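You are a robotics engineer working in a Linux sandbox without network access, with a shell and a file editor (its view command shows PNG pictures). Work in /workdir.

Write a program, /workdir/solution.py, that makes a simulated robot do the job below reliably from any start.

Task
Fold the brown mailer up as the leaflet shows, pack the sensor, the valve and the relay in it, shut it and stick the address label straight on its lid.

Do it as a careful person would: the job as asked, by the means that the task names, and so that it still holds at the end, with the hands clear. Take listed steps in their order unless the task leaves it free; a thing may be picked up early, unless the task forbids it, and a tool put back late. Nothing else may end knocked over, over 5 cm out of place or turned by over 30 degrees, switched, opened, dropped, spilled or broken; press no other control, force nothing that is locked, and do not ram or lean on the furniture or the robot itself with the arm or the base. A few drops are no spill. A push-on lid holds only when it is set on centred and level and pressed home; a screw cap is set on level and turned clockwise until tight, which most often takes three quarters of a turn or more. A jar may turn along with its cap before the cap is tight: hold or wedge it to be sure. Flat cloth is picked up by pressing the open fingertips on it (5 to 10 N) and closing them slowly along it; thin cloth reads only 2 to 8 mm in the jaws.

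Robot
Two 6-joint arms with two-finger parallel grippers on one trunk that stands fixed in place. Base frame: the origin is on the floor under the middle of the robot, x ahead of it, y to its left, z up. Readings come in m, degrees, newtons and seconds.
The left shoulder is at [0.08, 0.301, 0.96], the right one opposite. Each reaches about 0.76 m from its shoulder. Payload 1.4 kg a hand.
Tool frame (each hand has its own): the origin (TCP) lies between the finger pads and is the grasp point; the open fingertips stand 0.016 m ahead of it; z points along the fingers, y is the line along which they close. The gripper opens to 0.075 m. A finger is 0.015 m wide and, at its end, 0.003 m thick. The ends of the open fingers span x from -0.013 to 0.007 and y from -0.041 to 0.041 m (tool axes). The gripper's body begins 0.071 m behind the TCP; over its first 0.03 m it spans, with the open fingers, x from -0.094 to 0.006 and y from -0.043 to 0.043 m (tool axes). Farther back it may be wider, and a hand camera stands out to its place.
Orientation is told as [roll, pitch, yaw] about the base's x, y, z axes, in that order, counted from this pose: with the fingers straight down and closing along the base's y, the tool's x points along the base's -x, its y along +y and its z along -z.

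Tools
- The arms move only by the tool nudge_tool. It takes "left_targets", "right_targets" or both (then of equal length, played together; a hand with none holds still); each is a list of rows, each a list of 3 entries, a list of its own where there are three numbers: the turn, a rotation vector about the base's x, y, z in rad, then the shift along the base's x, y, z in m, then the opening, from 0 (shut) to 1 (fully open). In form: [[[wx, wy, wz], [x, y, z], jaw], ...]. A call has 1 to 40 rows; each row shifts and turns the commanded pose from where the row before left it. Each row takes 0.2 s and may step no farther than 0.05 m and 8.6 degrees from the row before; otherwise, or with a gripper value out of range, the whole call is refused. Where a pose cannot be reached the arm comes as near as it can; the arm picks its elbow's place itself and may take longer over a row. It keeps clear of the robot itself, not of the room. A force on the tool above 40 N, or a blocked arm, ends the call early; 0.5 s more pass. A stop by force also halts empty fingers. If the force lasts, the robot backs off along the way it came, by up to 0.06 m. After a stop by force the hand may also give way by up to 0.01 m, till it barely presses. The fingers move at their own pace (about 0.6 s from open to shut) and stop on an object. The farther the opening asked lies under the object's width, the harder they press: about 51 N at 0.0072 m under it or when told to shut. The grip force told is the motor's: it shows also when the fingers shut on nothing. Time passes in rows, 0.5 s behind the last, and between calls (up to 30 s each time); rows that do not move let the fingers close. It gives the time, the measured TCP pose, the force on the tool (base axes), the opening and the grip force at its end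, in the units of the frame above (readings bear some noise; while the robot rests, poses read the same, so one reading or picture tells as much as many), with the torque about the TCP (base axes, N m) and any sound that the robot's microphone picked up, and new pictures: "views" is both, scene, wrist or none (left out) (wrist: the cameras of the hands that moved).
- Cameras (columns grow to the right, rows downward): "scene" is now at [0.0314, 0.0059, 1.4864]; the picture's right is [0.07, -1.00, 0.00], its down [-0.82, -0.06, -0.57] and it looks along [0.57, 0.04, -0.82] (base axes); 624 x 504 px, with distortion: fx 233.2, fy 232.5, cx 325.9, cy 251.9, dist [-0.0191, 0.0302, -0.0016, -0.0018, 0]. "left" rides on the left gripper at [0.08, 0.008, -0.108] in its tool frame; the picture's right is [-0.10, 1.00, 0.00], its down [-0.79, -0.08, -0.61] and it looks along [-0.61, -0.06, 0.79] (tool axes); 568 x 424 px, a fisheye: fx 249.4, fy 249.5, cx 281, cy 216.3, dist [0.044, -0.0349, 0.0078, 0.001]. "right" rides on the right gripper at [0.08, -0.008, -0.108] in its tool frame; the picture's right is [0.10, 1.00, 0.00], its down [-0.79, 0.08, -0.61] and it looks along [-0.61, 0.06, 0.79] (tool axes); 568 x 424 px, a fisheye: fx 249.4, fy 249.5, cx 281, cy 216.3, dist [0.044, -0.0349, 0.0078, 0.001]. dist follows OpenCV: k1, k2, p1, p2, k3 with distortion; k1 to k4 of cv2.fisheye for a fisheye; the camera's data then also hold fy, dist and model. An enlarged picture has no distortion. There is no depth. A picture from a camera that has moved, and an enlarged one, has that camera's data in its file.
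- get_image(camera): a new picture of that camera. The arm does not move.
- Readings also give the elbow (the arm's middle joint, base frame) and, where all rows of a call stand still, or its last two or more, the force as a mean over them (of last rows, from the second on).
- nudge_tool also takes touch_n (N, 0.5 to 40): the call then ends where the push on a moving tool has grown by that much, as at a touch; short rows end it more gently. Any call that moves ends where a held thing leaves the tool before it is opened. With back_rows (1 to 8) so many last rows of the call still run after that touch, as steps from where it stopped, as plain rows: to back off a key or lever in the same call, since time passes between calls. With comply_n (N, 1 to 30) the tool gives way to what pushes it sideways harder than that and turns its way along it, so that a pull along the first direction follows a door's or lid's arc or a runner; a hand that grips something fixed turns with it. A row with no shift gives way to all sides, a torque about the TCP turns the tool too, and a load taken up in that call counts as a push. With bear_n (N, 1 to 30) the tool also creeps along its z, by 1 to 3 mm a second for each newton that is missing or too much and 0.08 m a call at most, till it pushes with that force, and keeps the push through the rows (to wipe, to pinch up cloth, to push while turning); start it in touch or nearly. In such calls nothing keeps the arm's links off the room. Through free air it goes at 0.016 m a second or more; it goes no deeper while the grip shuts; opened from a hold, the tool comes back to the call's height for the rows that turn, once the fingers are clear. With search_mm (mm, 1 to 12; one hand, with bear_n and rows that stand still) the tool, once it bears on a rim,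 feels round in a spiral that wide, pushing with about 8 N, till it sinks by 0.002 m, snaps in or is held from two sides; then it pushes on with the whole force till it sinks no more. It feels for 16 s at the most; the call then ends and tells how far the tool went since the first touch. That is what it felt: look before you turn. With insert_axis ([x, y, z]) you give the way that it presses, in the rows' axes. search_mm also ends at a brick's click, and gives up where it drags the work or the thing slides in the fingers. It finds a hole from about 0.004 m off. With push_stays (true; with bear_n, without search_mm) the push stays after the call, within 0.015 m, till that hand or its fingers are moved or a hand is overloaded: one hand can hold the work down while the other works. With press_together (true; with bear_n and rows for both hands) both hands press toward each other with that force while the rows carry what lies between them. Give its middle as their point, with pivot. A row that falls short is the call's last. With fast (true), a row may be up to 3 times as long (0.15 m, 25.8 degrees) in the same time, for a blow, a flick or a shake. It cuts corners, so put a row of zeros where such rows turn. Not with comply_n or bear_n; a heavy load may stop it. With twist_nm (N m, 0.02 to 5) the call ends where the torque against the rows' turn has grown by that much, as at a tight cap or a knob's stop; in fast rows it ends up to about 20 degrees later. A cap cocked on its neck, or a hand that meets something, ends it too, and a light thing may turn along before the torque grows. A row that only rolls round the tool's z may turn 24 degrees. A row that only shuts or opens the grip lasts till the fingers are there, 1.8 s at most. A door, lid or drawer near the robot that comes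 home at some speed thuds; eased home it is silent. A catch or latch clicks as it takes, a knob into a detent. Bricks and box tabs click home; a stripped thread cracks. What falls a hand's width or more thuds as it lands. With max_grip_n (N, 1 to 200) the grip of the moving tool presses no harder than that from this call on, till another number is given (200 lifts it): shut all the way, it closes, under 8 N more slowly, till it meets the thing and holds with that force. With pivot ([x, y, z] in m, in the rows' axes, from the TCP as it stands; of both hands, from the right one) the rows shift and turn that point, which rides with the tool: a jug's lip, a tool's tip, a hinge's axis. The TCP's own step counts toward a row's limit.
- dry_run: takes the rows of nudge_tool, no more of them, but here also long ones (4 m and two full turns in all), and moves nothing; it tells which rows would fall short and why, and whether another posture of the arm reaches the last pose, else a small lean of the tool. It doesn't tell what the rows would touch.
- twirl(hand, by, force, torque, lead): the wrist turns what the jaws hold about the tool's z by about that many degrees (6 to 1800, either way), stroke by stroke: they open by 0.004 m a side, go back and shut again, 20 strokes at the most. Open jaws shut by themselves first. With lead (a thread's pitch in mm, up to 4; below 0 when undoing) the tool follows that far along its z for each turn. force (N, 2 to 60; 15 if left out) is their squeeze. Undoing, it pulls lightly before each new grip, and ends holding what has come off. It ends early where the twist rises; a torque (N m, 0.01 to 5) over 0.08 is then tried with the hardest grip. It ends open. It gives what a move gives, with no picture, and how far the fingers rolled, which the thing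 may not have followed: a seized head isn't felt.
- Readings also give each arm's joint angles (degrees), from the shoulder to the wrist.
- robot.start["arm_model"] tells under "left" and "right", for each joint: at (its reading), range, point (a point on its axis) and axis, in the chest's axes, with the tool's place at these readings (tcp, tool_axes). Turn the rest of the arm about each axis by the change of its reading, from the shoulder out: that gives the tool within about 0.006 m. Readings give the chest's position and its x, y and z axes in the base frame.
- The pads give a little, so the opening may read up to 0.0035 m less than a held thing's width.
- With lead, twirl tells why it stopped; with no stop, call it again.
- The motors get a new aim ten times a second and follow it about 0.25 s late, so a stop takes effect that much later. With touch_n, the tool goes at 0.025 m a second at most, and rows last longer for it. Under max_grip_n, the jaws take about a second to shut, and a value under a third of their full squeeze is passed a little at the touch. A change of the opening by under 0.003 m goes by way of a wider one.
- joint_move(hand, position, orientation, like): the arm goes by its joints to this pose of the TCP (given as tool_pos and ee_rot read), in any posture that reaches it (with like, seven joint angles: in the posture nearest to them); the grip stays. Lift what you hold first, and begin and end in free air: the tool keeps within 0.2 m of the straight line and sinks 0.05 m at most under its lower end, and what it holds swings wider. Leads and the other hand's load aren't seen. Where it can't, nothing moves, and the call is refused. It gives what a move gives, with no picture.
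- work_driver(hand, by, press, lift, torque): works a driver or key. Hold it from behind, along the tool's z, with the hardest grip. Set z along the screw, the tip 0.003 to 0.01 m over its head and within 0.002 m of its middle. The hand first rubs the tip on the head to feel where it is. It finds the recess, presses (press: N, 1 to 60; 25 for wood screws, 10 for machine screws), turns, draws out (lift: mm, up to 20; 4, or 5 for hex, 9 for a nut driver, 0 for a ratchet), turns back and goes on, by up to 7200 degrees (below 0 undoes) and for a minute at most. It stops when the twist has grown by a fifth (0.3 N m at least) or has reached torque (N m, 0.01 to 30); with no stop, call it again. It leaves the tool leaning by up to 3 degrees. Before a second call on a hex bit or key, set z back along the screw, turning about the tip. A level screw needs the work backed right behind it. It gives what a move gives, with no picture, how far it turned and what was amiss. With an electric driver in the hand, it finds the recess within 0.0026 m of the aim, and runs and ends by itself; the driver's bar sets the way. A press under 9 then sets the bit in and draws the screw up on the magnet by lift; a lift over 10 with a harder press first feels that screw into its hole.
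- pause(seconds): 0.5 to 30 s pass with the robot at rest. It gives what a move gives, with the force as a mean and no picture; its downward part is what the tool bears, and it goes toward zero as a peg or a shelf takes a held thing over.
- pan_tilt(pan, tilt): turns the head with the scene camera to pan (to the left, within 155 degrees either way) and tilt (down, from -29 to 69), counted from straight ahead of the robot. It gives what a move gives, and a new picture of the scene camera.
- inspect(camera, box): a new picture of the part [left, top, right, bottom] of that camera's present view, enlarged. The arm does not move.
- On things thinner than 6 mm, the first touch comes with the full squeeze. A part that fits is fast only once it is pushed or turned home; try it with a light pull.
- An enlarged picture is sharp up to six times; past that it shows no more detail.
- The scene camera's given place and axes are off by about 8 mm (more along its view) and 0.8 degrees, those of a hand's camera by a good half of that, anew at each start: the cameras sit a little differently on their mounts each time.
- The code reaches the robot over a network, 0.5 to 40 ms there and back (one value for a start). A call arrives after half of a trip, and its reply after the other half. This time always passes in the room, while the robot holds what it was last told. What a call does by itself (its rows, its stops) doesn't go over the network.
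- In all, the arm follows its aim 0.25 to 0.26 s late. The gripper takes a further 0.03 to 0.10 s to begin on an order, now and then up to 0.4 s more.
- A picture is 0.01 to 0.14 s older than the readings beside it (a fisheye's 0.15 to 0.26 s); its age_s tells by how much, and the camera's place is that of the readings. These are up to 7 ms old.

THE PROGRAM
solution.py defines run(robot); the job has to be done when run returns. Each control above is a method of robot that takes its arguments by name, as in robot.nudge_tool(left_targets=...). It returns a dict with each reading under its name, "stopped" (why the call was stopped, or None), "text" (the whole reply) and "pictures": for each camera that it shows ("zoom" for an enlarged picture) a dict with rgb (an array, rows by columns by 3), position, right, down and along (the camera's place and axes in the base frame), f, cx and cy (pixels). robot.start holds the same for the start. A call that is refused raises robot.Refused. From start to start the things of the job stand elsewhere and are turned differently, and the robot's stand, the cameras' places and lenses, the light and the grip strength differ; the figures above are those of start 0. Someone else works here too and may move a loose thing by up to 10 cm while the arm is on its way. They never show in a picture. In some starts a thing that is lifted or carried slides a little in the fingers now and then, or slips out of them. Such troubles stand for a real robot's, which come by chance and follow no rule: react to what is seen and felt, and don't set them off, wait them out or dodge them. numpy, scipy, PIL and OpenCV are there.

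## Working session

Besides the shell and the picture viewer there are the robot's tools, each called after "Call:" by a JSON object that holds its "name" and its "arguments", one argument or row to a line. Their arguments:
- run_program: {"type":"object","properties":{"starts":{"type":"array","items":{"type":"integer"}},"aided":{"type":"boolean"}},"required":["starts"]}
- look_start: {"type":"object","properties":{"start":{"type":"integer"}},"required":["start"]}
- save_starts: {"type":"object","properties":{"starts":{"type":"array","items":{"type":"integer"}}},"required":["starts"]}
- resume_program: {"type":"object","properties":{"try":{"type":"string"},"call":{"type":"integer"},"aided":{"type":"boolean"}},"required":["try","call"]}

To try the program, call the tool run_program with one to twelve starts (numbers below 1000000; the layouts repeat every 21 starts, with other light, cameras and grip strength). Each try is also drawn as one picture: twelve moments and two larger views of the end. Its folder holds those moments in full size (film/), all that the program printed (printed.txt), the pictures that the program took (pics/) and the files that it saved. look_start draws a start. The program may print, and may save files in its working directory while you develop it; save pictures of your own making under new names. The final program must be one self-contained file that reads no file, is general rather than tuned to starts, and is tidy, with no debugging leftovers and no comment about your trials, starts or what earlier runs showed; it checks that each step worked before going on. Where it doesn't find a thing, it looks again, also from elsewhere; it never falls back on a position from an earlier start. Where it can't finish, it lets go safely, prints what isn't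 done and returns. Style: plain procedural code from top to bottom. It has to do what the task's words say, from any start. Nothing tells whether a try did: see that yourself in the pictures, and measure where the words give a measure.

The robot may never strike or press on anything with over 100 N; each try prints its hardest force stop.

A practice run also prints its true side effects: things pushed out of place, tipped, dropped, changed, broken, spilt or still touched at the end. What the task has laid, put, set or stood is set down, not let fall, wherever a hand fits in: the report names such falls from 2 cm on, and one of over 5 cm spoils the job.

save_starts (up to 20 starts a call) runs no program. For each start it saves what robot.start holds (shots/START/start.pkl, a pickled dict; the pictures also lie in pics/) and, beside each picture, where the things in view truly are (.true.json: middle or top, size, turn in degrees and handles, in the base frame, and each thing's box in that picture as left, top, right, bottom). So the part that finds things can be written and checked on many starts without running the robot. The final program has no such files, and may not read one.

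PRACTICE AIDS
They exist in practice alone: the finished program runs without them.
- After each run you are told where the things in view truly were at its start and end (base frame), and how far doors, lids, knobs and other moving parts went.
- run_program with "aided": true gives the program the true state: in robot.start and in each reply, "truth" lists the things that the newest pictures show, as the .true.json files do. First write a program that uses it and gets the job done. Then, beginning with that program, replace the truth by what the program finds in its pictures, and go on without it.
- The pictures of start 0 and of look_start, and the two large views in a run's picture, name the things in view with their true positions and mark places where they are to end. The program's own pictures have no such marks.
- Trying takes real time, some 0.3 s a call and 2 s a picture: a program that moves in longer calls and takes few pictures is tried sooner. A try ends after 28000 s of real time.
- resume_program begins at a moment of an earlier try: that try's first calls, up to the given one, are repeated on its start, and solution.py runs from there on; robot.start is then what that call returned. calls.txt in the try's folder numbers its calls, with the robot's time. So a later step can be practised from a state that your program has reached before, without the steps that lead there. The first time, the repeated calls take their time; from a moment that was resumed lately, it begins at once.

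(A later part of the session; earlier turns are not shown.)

View /workdir/scratch/m.png

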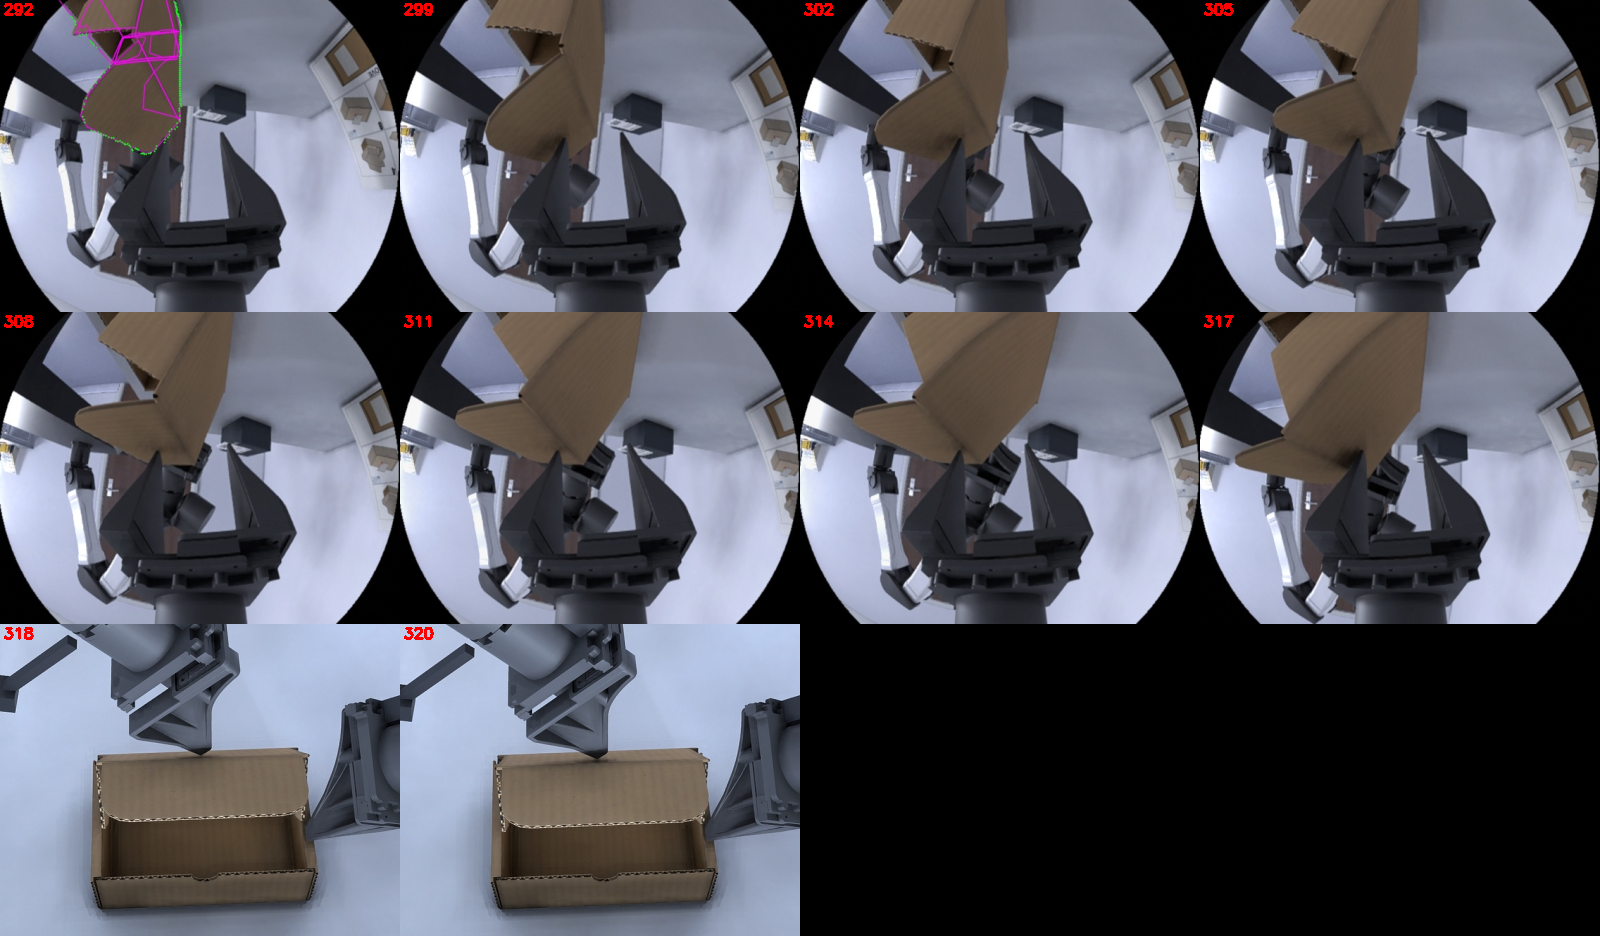

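```bash
cd /workdir; ls; wc -l src/*.py dev/*.py | tail -60; cat src/h_lid.py
```

```text
__pycache__
dev
pics
runs
scratch
shots
solution.py
src
start0
   114 src/a_base.py
    97 src/b_model.py
   182 src/c_see.py
   178 src/d_move.py
   179 src/e_find.py
   317 src/f_fold.py
   162 src/h_lid.py
     3 dev/L.py
    20 dev/body.py
    15 dev/cal1.py
    23 dev/cal2.py
    32 dev/core0.py
    70 dev/core1.py
    98 dev/core2.py
    47 dev/dbg.py
    15 dev/e1.py
    22 dev/e10.py
    19 dev/e11.py
    53 dev/e12.py
    48 dev/e13.py
    14 dev/e14.py
    23 dev/e15.py
    23 dev/e16.py
    24 dev/e17.py
    16 dev/e18.py
    16 dev/e19.py
    22 dev/e2.py
     8 dev/e20.py
     8 dev/e21.py
     5 dev/e22.py
    17 dev/e23.py
    10 dev/e24.py
     8 dev/e25.py
    13 dev/e26.py
     8 dev/e27.py
     3 dev/e28.py
    20 dev/e3.py
    23 dev/e4.py
    25 dev/e5.py
    19 dev/e6.py
    15 dev/e7.py
    45 dev/e8.py
    16 dev/e9.py
    23 dev/fit1.py
    10 dev/go.py
    17 dev/go2.py
    19 dev/guard.py
    20 dev/handview.py
    17 dev/kin.py
    12 dev/mont.py
     9 dev/o.py
    19 dev/rect.py
    18 dev/replay.py
   186 dev/sur.py
     6 dev/t1.py
     5 dev/t2.py
    15 dev/t3.py
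    14 dev/tops.py
  2465 total
# ---------------------------------------------------------------- shutting the lid

CORNER = 33  # how far from the tuck flap's crease the fingertips lie


def lid_angle():
    return S['folds']['back'] + S['folds'].get('lid', 0) - 90


def panel(name, lid, **more):
    """The pose of a panel with the lid at an angle from upright; in the end it draws the back wall upright."""
    back = np.interp(lid, [20, 50], [S['folds']['back'], 90])
    return S['box'] @ panel_poses({**S['folds'], 'back': back, 'lid': lid + 90 - back, **more})[name]


def backed(w, by, **more):
    """The same way, drawn back along the fingers."""
    return shifted(w, -by * Z, np.zeros(3), frame=w['pose'], **more)


def steer(h, hold, ways, step=8):
    """Like pinned, but after each way the command is corrected by what the hand has missed it by."""
    for w in ways:
        pinned(h, hold, [w], step)
        debug('steer', miss(h), S['box'][:3, :3].T @ S[h]['trim'][:3])
        S[h]['trim'][:3] = np.clip(S[h]['trim'][:3] - 0.6 * S['box'][:3, :3] @ miss(h), -30, 30)


def on_wing(h, angle, down=0):
    """The way that pinches a wing of the upright lid."""
    s, name = SIDE[h], 'wing' + LETTER[h]
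    w = aim([-116 * s, 194, CARD / 2], [s * sin(62), -cos(62), 0], -s * Z, frame=panel(name, lid_angle(), **{name: angle}), jaw=0)
    return {**w, 'force': -down * Z}


def turn_wings():
    """Pinches both wings and turns them in, one after the other."""
    travel(**{h: [shifted(backed(on_wing(h, 0), 60), [-40 * SIDE[h], 0, 20], jaw=40), backed(on_wing(h, 0), 45)] for h in SIDE})
    move(step=12, **{h: [backed(on_wing(h, 0), 0)] for h in SIDE})
    for h in SIDE:
        settle(h, close=2, tries=2)
    move(rest=2, **{h: [on_wing(h, 0)] for h in SIDE})
    rep('left', 'pinch'); rep('right', 'pinch')
    there = (60, 80, 100, 115, 115, 100, 80, 55)
    angles = [(a, a) for a in (0, 20, 40)] + [(a, 40) for a in there] + [(55, a) for a in there]
    move(step=14, **{h: [on_wing(h, pair[i], 1) for pair in angles] for i, h in enumerate(SIDE)})
    move(step=15, **{h: [on_wing(h, 55)] + [backed(on_wing(h, 55), 0, jaw=30)] * 2 + [backed(on_wing(h, 55), 50)] for h in SIDE})
    S['folds'].update(wingL=55, wingR=55)
    park()


def round_wing(h, angle, effort=1):
    """The way of one finger on a wing's outer face, while the other one comes behind the lid."""
    s = SIDE[h]
    along, normal = -s * X * cos(angle) + Z * sin(angle), s * X * sin(angle) + Z * cos(angle)
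    place = [-82.7 * s, 186, CARD / 2] + 40 * along - 2 * normal
    jaw = place[2] + np.interp(angle, [90, 135], [12, 2])
    force = np.interp(angle, [50, 100, 140, 170], [0, 5, 5, 0]) * s * X + np.interp(angle, [50, 70, 100], [0, 1, 0]) * Z
    return aim(place, [s * sin(70), -cos(70), 0], -s * Z, [-6, -s * jaw / 2, 16], effort * force, panel('lid', lid_angle()), jaw=jaw)


def flatten_wing(h):
    """Squeezes a wing flat onto the lid, so that it then stays square to it."""
    s, g = SIDE[h], OTHER[h]
    hold = aim([30 * s, -61, 42], [-0.45 * s, 0, -1], -s * Y, force=-14 * Z, jaw=0)
    rest = S['folds']['wing' + LETTER[h]]
    first = round_wing(h, rest - 12, 0)
    travel(**{h: [shifted(first, [-60 * s, 0, 20], jaw=first['jaw']), shifted(first, -10 * s * X)], g: [idle(hold, 90, jaw=30), idle(hold, 40)]})
    move(step=10, **{h: [first], g: [idle(hold)] + [idle(hold, jaw=0)] * 3 + [hold]})
    steer(h, hold, [round_wing(h, a) for a in np.linspace(rest + 10, 135, 5)], 9)
    peek('swept', c=(0, 40, 110), half=200)
    pinned(h, hold, [round_wing(h, 150), shifted(round_wing(h, 178), -8 * s * X, jaw=0)] + [shifted(round_wing(h, 178), -8 * s * X, jaw=0)] * 3, 9)
    rep(h, 'flat'); peek('flat', c=(0, 40, 110), half=200)
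    S[h]['trim'] = np.zeros(6)
    pinned(h, hold, [shifted(round_wing(h, a, 0), -8 * s * X, jaw=round_wing(h, a)['jaw']) for a in (165, 145, 125, 105)] + [
        shifted(round_wing(h, 90, 0), [-15 * s, -5, 0], jaw=70), shifted(round_wing(h, 90, 0), [-70 * s, -5, 20])], 14)
    lift(90, **{g: 30})
    S['folds']['wing' + LETTER[h]] = 95
    park()


def on_rim(h):
    """The way of shut fingers that hold the box down by the top of a side wall."""
    s = SIDE[h]
    return aim([-90 * s, -25, 69], [s * sin(42), 0.25, -cos(42)], -X, [3, 2.5 * s, 16], -14 * Z, jaw=0)


def hold_rim():
    hold = on_rim('right')
    travel(right=[shifted(backed(hold, 70), -30 * Y, jaw=0), idle(hold, 10)])
    settle('right', close=1)
    move(step=8, right=[idle(hold), hold])
    return hold


def turn_tuck(hold):
    """Pinches the tuck flap and turns it forward."""
    lid = lid_angle()

    def pinch(tuck):
        return aim([-38, 274, CARD / 2], [sin(45), -cos(45), 0], -Z, frame=panel('tuck', lid, tuck=tuck), jaw=0)

    travel(left=[shifted(backed(pinch(0), 55), -50 * X, jaw=40), backed(pinch(0), 50)])
    move(step=10, left=[backed(pinch(0), 0)])
    settle('left', close=2, tries=2)
    move(rest=2, left=[pinch(0)])
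    top = max(a for a in range(60, 96, 2) if margin('left', pinch(a)['pose']) > 1)
    move(step=10, left=[pinch(a) for a in np.linspace(0, top, 7)])
    rep('left', 'turned %d' % top); peek('turned', c=(0, 40, 110), half=200)
    rest = 0.56 * top - 7
    free = backed(pinch(rest), 0, jaw=30)
    move(step=15, left=[pinch(a) for a in np.linspace(top, rest, 4)] + [free, free, backed(free, 55), shifted(backed(free, 55), -60 * X)])
    S['folds']['tuck'] = rest


def on_corner(lid, tuck, force=(0, 0, 0), clear=0):
    """The way of the left hand with one fingertip on the tuck flap, and the other one on the lid or clear of it."""
    front, rear = (at(inv(S['box']) @ panel(name, lid, tuck=tuck), [0, y, -0.5]) for name, y in (('tuck', 239 + CORNER), ('lid', 239 - CORNER)))
    lean = max(np.degrees(np.arctan2(*(rear - front)[:0:-1])), -12)
    closing = Y * cos(lean) + Z * sin(lean)
    jaw = min((rear - front) @ closing + clear, OPEN)
    return aim(front, X + Y * sin(lean) - Z * cos(lean), closing, [6, -jaw / 2, 16], force, jaw=jaw)


def bending(lid, tuck):
    """The force of one fingertip that bends the tuck flap, and keeps the lid at its angle."""
    push = np.interp(tuck, [S['folds']['tuck'], 88], [0, 6])
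    drag = (np.clip(lid / 12, 0, 1) * 250 - push * (CORNER + 115 * cos(tuck))) / (115 * sin(tuck))
    return (inv(S['box']) @ panel('tuck', lid, tuck=tuck))[:3, :3] @ [0, min(drag, 0.5 * push), push]


def on_lid(lid, lean, force, jaw=OPEN):
    """The way of the left hand's rear fingertip on the lid, with the other one out of the way."""
    T = inv(S['box']) @ panel('lid', lid)
    return aim(at(T, [0, 239 - CORNER, -0.5]), X + Y * sin(lean) - Z * cos(lean), Y * cos(lean) + Z * sin(lean), [6, jaw / 2, 16],
               force * T[:3, 2], jaw=jaw)


def shut_lid(hold):
    """Bends the tuck flap under the lid, swings the lid by its corner till the flap is in, and presses it home."""
    lid, tuck = lid_angle(), S['folds']['tuck']
    first = on_corner(lid, tuck, clear=15)
    travel(left=[shifted(first, [-50, 5, 45], jaw=first['jaw']), shifted(first, [-20, 10, 25])])
    look('left', unsure={'lid': 2, 'tuck': 3})
    lid, tuck = lid_angle(), S['folds']['tuck']
    move(step=8, left=[shifted(on_corner(lid, tuck, clear=15), [0, 4, 4])])
    settle('left', close=1.5)
    for t in np.linspace(0.08, 1, 7):
        bent = max(lid, lid + (20 - lid) * t ** 0.7), tuck + (114 - tuck) * t
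        steer('left', hold, [on_corner(*bent, bending(*bent), 10)])
        peek(bent, 'left')
    peek('bent', c=(0, 20, 90), half=170)
    swing = [on_corner(a, 114, -min(3 / sin(a), 5) * Z, -1) for a in np.linspace(bent[0], 60, 6)]
    for w in swing[:1], swing[1:4], swing[4:]:
        pinned('left', hold, w, 7)
        rep('left'); peek('swing', c=(0, 20, 90), half=170)
    pinned('left', hold, [on_lid(65, 20, 3, 56), on_lid(67, 14, 3), on_lid(69, 12, 4)], 6)
    rep('left'); peek('let go', c=(0, 20, 90), half=170)
    said = pinned('left', hold, [on_lid(80, 10, 5), on_lid(90, 10, 7), on_lid(90, 10, 15)], 6)
    rep('left', 'pressed'); peek('pressed', c=(0, 20, 60), half=150)
    lift(120, left=OPEN, right=0)
    S['folds'].update(back=90, lid=90, tuck=90)
```

```bash
cd /workdir; cat src/a_base.py src/b_model.py src/d_move.py
```

```text
import re

import numpy as np
import cv2
from scipy.optimize import least_squares
from scipy.spatial.transform import Rotation

# Lengths are in mm, angles in degrees, forces in N. A pose is a 4 x 4 matrix.

TABLE = 740.0
SIDE = {'left': 1, 'right': -1}
S = {}


# ---------------------------------------------------------------- geometry

def sin(a):
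    return np.sin(np.radians(a))


def cos(a):
    return np.cos(np.radians(a))


def unit(v):
    v = np.asarray(v, float)
    return v / (np.linalg.norm(v, axis=-1, keepdims=True) + 1e-12)


def shift(*p):
    T = np.eye(4)
    T[:3, 3] = np.ravel(p)
    return T


def turn(axis, angle, about=(0, 0, 0)):
    """The pose that turns by angle round the axis through a point."""
    T = np.eye(4)
    T[:3, :3] = cv2.Rodrigues(unit(axis) * np.radians(angle))[0]
    T[:3, 3] = about - T[:3, :3] @ about
    return T


def twist(v):
    """The pose made of a shift v[:3] and a rotation vector v[3:]."""
    return shift(v[:3]) @ turn(v[3:], np.linalg.norm(v[3:]))


def rotvec(T):
    return np.degrees(Rotation.from_matrix(T[:3, :3]).as_rotvec())


def inv(T):
    return np.linalg.inv(T)


def at(T, p):
    return np.asarray(p, float) @ T[:3, :3].T + T[:3, 3]


def flat_pose(x, y, yaw, z=TABLE):
    return shift(x, y, z) @ turn(Z, yaw)


def heading(T):
    return np.degrees(np.arctan2(T[1, 0], T[0, 0]))


def wrap(a, period=360):
    return (a + period / 2) % period - period / 2


X, Y, Z = np.eye(3)
DOWN = np.diag([-1.0, 1, -1, 1])


# ---------------------------------------------------------------- the arms' joints

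def chain(h, q):
    """A point on each joint's axis, the axes, and the tool's pose."""
    s = SIDE[h]
    base = shift(60, 300 * s, 960) @ turn(Z, -s * q[0])
    upper = base @ shift(20, 0, 0) @ turn(Y, q[1])
    fore = upper @ shift(0, 0, 264) @ turn(Y, q[2] - 90)
    wrist = fore @ shift(245, 0, 60) @ turn(Y, q[3] - 90)
    hand = wrist @ shift(0, 0, -74) @ turn(X, s * (q[4] - 90)) @ turn(Z, s * q[5]) @ DOWN
    points = np.array([T[:3, 3] for T in (base, upper, fore, wrist, hand, hand)])
    axes = np.array([-s * Z, base[:3, 1], base[:3, 1], base[:3, 1], s * wrist[:3, 0], -s * hand[:3, 2]])
    return points, axes, hand @ shift(44, 0, 166.3)


def forward(h, q):
    return chain(h, q)[2]


def joints_for(h, T):
    s = SIDE[h]
    w = at(T, [-44, 0, -166.3]) - [60, 300 * s, 960]
    yaw = np.degrees(np.arctan2(w[1], w[0]))
    pitch, roll, spin = Rotation.from_matrix((turn(Z, -yaw) @ T @ DOWN)[:3, :3]).as_euler('YXZ', degrees=True)
    v = np.array([np.hypot(w[0], w[1]) - 20 + 74 * sin(pitch), w[2] + 74 * cos(pitch)])
    fore = np.hypot(245, 60)
    bend = np.degrees(np.arccos(np.clip((v @ v - 264 ** 2 - fore ** 2) / (2 * 264 * fore), -1, 1)))
    q2 = np.degrees(np.arctan2(v[0], v[1]) - np.arctan2(fore * sin(bend), 264 + fore * cos(bend)))
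    q3 = bend + np.degrees(np.arctan2(60, 245))
    return np.array([-s * yaw, q2, q3, pitch + 180 - q2 - q3, s * roll + 90, s * spin])


def read_pose(h, reply):
    T = shift(1000 * np.array(reply[h + '_tool_pos']))
    T[:3, :3] = Rotation.from_euler('xyz', reply[h + '_ee_rot'], degrees=True).as_matrix()
    return T @ DOWN


# ---------------------------------------------------------------- the mailer
# Its own axes: the origin is under the middle of the floor, x runs along the front wall, y toward the lid.

CARD = 3.0


def mirrored(half):
    return half + [(-x, y) for x, y in half[::-1]]


def make_panels():
    """For each panel: its parent, a point of its crease, the crease's direction, and its outline in the flat blank."""
    notch = [(11 * cos(a), -124 + 11 * sin(a)) for a in (0, 25, 50, 75)]
    ear = [(90, 62.5), (141, 62.5), (144, 66), (144, 107), (120, 120.5), (90, 120.5)]
    wing = [(82.7, 126), (95, 128), (108, 136), (123, 153), (138, 176), (138, 214.5), (82.7, 233)]
    panels = {
        'floor': (None, (0, 0), X, mirrored([(93, -59), (93, 59)])),
        'front': ('floor', (0, -59), -X, mirrored([(90, -59), (90, -124)] + notch)),
        'back': ('floor', (0, 59), X, mirrored([(90, 59), (90, 124)])),
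        'lid': ('back', (0, 124), X, mirrored([(82.7, 124), (82.7, 239)])),
        'tuck': ('lid', (0, 239), X, mirrored([(77.5, 239), (77.5, 281), (72, 294), (60, 299)]))}
    for s, n in ((-1, 'L'), (1, 'R')):
        for name, parent, x, outline in (
                ('front ear', 'front', 90, [(x, -y) for x, y in ear]),
                ('back ear', 'back', 90, ear),
                ('wing', 'lid', 82.7, wing),
                ('outer', 'floor', 93, [(93, -59), (99, -60.5), (158.5, -60.5), (158.5, 60.5), (99, 60.5), (93, 59)]),
                ('top', 'outer' + n, 158.5, [(158.5, -56.5), (165, -56.5), (165, 56.5), (158.5, 56.5)]),
                ('inner', 'top' + n, 165, [(165, -56.5), (227.7, -53.7), (227.7, -43), (230.5, -43), (230.5, -20),
                                          (227.7, -20), (227.7, 20), (230.5, 20), (230.5, 43), (227.7, 43),
                                          (227.7, 53.7), (165, 56.5)])):
            panels[name + n] = (parent, (s * x, 0), -s * Y, [(s * x, y) for x, y in outline])
    return panels


PANELS = make_panels()


def panel_poses(folds):
    """Where the folds take each panel of the flat blank."""
    poses = {None: np.eye(4)}
    for name, (parent, point, axis, _) in PANELS.items():
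        poses[name] = poses[parent] @ turn(axis, folds.get(name, 0), np.array([*point, CARD / 2]))
    return poses


def make_rims():
    """Points along the outline of both faces of each panel, with the outline's direction."""
    rims = {}
    for name, (_, _, _, outline) in PANELS.items():
        corners = np.array(outline, float)
        points, ways = [], []
        for a, b in zip(corners, np.roll(corners, -1, 0)):
            n = int(np.linalg.norm(b - a) / 4) + 1
            points += [a + (b - a) * k / n for k in range(n)]
            ways += [unit(b - a) * (k > 0) for k in range(n)]
        rims[name] = (np.array([[(*p, z) for p in points] for z in (0, CARD)]), np.array([(*w, 0) for w in ways]))
    return rims


def make_lines():
    """The dark lines on the inner face (creases, cuts and slots): their panel, the folds that spoil them, and points."""
    lines = [('floor', ['front'], (-85, -59), (85, -59)), ('floor', ['back'], (-85, 59), (85, 59)),
             ('back', ['lid'], (-78, 124), (78, 124)), ('lid', ['tuck'], (-73, 239), (73, 239))]
    for s, n in ((-1, 'L'), (1, 'R')):
        lines.append(('lid', ['wing' + n], (82.7 * s, 132), (82.7 * s, 228)))
        for t, wall in ((-1, 'front'), (1, 'back')):
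            lines += [('floor', ['outer' + n], (86.7 * s, 22 * t), (86.7 * s, 41 * t)),
                      (wall, [wall + ' ear' + n], (90 * s, 67 * t), (90 * s, 117 * t)),
                      ('floor', [wall, wall + ' ear' + n, 'outer' + n], (100 * s, 61.5 * t), (138 * s, 61.5 * t))]
    return [(panel, spoil, np.linspace((*a, CARD), (*b, CARD), int(np.hypot(*np.subtract(a, b)) / 4)))
            for panel, spoil, a, b in lines]


def make_flat():
    """The flat blank as a picture of panel numbers, 1 mm a pixel, with its origin at (250, 150)."""
    flat = np.zeros((470, 500), np.float32)
    for i, (_, _, _, outline) in enumerate(PANELS.values()):
        cv2.fillPoly(flat, [np.round(np.add(outline, (250, 150))).astype(np.int32)], i + 1)
    return flat


RIMS, LINES, FLAT = make_rims(), make_lines(), make_flat()


def hidden(points, eye, poses):
    """Which points a panel hides from the eye; all in the mailer's axes."""
    covered = np.zeros(len(points), bool)
    for i, name in enumerate(PANELS):
        T = shift(0, 0, -CARD / 2) @ inv(poses[name])
        p, e = at(T, points), at(T, eye)
        crossing = p + (e - p) * (p[:, 2:] / (p[:, 2:] - e[2] + 1e-9))
        u, v = np.clip(crossing[:, :2] + (250, 150), 0, (499, 469)).round().astype(int).T
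        covered |= (p[:, 2] * e[2] < 0) & (abs(p[:, 2]) > 2.5) & (FLAT[v, u] == i + 1)
    return covered


# ---------------------------------------------------------------- moving the arms

LOW = np.array([-148, -88, 15, -88, 2, -118.0])
HIGH = np.array([173, 118, 175, 88, 178, 118.0])
STIFFNESS = np.radians([80, 80, 80, 10, 10, 10]) * 1000  # N mm a degree
FRICTION = np.array([0.35, 1.15, 0.9, 0.85, 0.65, 0.62])  # degrees by which a joint trails its command
TIP = np.array([0, 0, 16.0])
OPEN = 75.0


class Failed(Exception):
    """A step did not work."""


def call(name, **arguments):
    reply = getattr(S['robot'], name)(**arguments)
    if 'left_tool_pos' in reply:
        S['reply'] = reply
    return reply


def begin(robot):
    S.update(robot=robot, reply=robot.start, box=np.eye(4), folds={}, scene=np.eye(4))
    for h in SIDE:
        T = read_pose(h, robot.start)
        S[h] = dict(command=T, q=joints_for(h, T), lead=np.zeros(6), offsets=np.zeros(6), local=np.zeros(6),
                    trim=np.zeros(6), jaw=OPEN, way=way(T), mount=MOUNT[h])


def read_joints(h):
    return joints_for(h, read_pose(h, S['reply']))


def tool_pose(h):
    """Where the hand truly is."""
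    return twist_at(forward(h, read_joints(h) + S[h]['offsets']), S[h]['local'])


def twist_at(T, v):
    """A tool pose shifted by v[:3] and turned by v[3:] about its tip, in base axes."""
    return shift(v[:3]) @ turn(v[3:], np.linalg.norm(v[3:]), at(T, TIP)) @ T


def gap(h):
    return 1000 * S['reply'][h + '_finger_gap']


def way(pose, point=TIP, force=(0, 0, 0), jaw=None, free=False):
    """A pose to pass, with the force that the tool's point is to push with; a free one is reached joint by joint."""
    return dict(pose=pose, point=np.array(point, float), force=np.array(force, float), jaw=jaw, free=free)


def aim(place, fingers, closing, point=TIP, force=(0, 0, 0), frame=None, **more):
    """The way that puts a point of the tool at a place; everything is given in the mailer's axes or another frame."""
    frame = S['box'] if frame is None else frame
    z = unit(fingers)
    y = unit(closing - z * (z @ closing))
    T = np.eye(4)
    T[:3, :3] = np.column_stack([np.cross(y, z), y, z])
    return way(frame @ shift(place) @ T @ shift(-np.array(point)), point, frame[:3, :3] @ force, **more)


def shifted(w, by=(0, 0, 0), force=None, frame=None, **more):
    """The same way, moved along the mailer's axes or with another force."""
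    R = (S['box'] if frame is None else frame)[:3, :3]
    return {**w, 'pose': shift(R @ by) @ w['pose'], 'force': w['force'] if force is None else R @ force,
            'jaw': None, 'free': False, **more}


def margin(h, pose):
    """By how many degrees the joints stay inside their ranges."""
    q = joints_for(h, pose) - S[h]['offsets']
    return min((q - LOW).min(), (HIGH - q).min(), q[2] - 20)


def between(h, a, b, step):
    """The ways of single rows from a to b."""
    start, end = at(a['pose'], b['point']), at(b['pose'], b['point'])
    spin = rotvec(b['pose'] @ inv(a['pose']))
    qa, qb = joints_for(h, a['pose']), joints_for(h, b['pose'])
    angle = np.linalg.norm(qb - qa) if b['free'] else np.linalg.norm(spin)
    n = int(max(np.linalg.norm(end - start) / step, angle / min(7.5, 0.6 * step),
                np.linalg.norm(b['force'] - a['force']) / 2.5)) + 1
    ways = []
    for t in np.arange(1, n + 1) / n:
        pose = (forward(h, qa + t * (qb - qa)) if b['free'] else
                shift(t * (end - start)) @ turn(spin, t * np.linalg.norm(spin), start) @ a['pose'])
        ways.append({**b, 'pose': pose, 'force': a['force'] + t * (b['force'] - a['force'])})
    return ways


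def command_for(h, w):
    """The command that brings the soft, rubbing joints to a way."""
    arm = S[h]
    q = joints_for(h, twist_at(w['pose'], arm['trim'] - arm['local'])) - arm['offsets']
    arm['lead'] = np.clip(arm['lead'] + 8 * (q - arm['q']), -FRICTION, FRICTION)
    arm['q'], arm['way'] = q, w
    points, axes, T = chain(h, q)
    load = np.cross(axes, at(T, w['point']) - points) @ w['force'] / STIFFNESS
    return forward(h, np.clip(q + arm['lead'] + load, LOW + 0.5, HIGH - 0.5))


def move(step=30, rest=0, options=None, **ways):
    """Takes one or both hands along their ways, by about step mm a row; two hands keep in time way by way."""
    goals = []
    for i in range(max(map(len, ways.values()))):
        paths = {h: between(h, S[h]['way'], w[i], step) if i < len(w) else [S[h]['way']] for h, w in ways.items()}
        n = max(map(len, paths.values()))
        for k in range(n):
            goals.append({})
            for h, path in paths.items():
                w = path[-(-(k + 1) * len(path) // n) - 1]
                S[h]['jaw'] = S[h]['jaw'] if w['jaw'] is None else w['jaw']
                goals[-1][h] = command_for(h, w), S[h]['jaw']
    return play(goals + goals[-1:] * rest, options or {})


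def play(goals, options):
    """Sends the hands through commanded poses and openings, and returns all that the robot said."""
    said = ''
    while goals:
        rows, reached = {h: [] for h in goals[0]}, []
        command = {h: S[h]['command'] for h in rows}
        for i, goal in enumerate(goals):
            steps = {h: np.r_[(T - command[h])[:3, 3], rotvec(T @ inv(command[h]))] for h, (T, _) in goal.items()}
            parts = int(max(max(np.linalg.norm(v[:3]) / 49, np.linalg.norm(v[3:]) / 8.5) for v in steps.values())) + 1
            if len(reached) + parts > 40:
                break
            for _ in range(parts):
                for h, v in steps.items():
                    rows[h].append([list(np.radians(v[3:] / parts)), list(v[:3] / parts / 1000), goal[h][1] / OPEN])
                    command[h] = shift(v[:3] / parts) @ turn(v[3:], np.linalg.norm(v[3:]) / parts, command[h][:3, 3]) @ command[h]
                reached.append((i, dict(command)))
        reply = call('nudge_tool', **{h + '_targets': r for h, r in rows.items()}, **options)
        said += reply['text']
        cut = re.search(r'(?:stopped in|as the arm can:) row (\d+)', reply['text'])
        done, command = reached[int(cut[1]) - 1 if cut else -1]
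        for h in rows:
            S[h]['command'] = read_pose(h, reply) if reply['stopped'] else command[h]
        if reply['stopped'] and 'held thing left' not in reply['stopped'] or 'out of reach' in reply['text']:
            raise Failed('a move ended short: ' + (reply['stopped'] or re.search('out of reach.*', reply['text'])[0]))
        goals = goals[done + 1:]
    return said


def miss(h):
    """How far the tool's point is from its way, in the mailer's axes."""
    w = S[h]['way']
    return S['box'][:3, :3].T @ (at(tool_pose(h), w['point']) - at(w['pose'], w['point']))


def where(h, point=None):
    """The place of a point of the tool in the mailer's axes."""
    return at(inv(S['box']) @ tool_pose(h), S[h]['way']['point'] if point is None else point)


def settle(h, axes=(1, 1, 1), close=0.8, tries=3):
    """Corrects the command till the hand is on its way along the given axes of the mailer."""
    for _ in range(tries):
        off = S['box'][:3, :3] @ (miss(h) * axes)
        tilt = rotvec(tool_pose(h) @ inv(S[h]['way']['pose']))
        if np.linalg.norm(off) < close:
            return
        S[h]['trim'] = np.clip(S[h]['trim'] - 0.7 * np.r_[off, tilt], -25, 25)
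        move(**{h: [S[h]['way']]})


def travel(**ways):
    """Takes hands through free air."""
    for h in ways:
        S[h]['trim'] = np.zeros(6)
    move(step=45, **{h: [{**w, 'free': True} for w in path] for h, path in ways.items()})


def parked(h):
    return way(shift(270, 400 * SIDE[h], 960) @ DOWN, jaw=OPEN)
```

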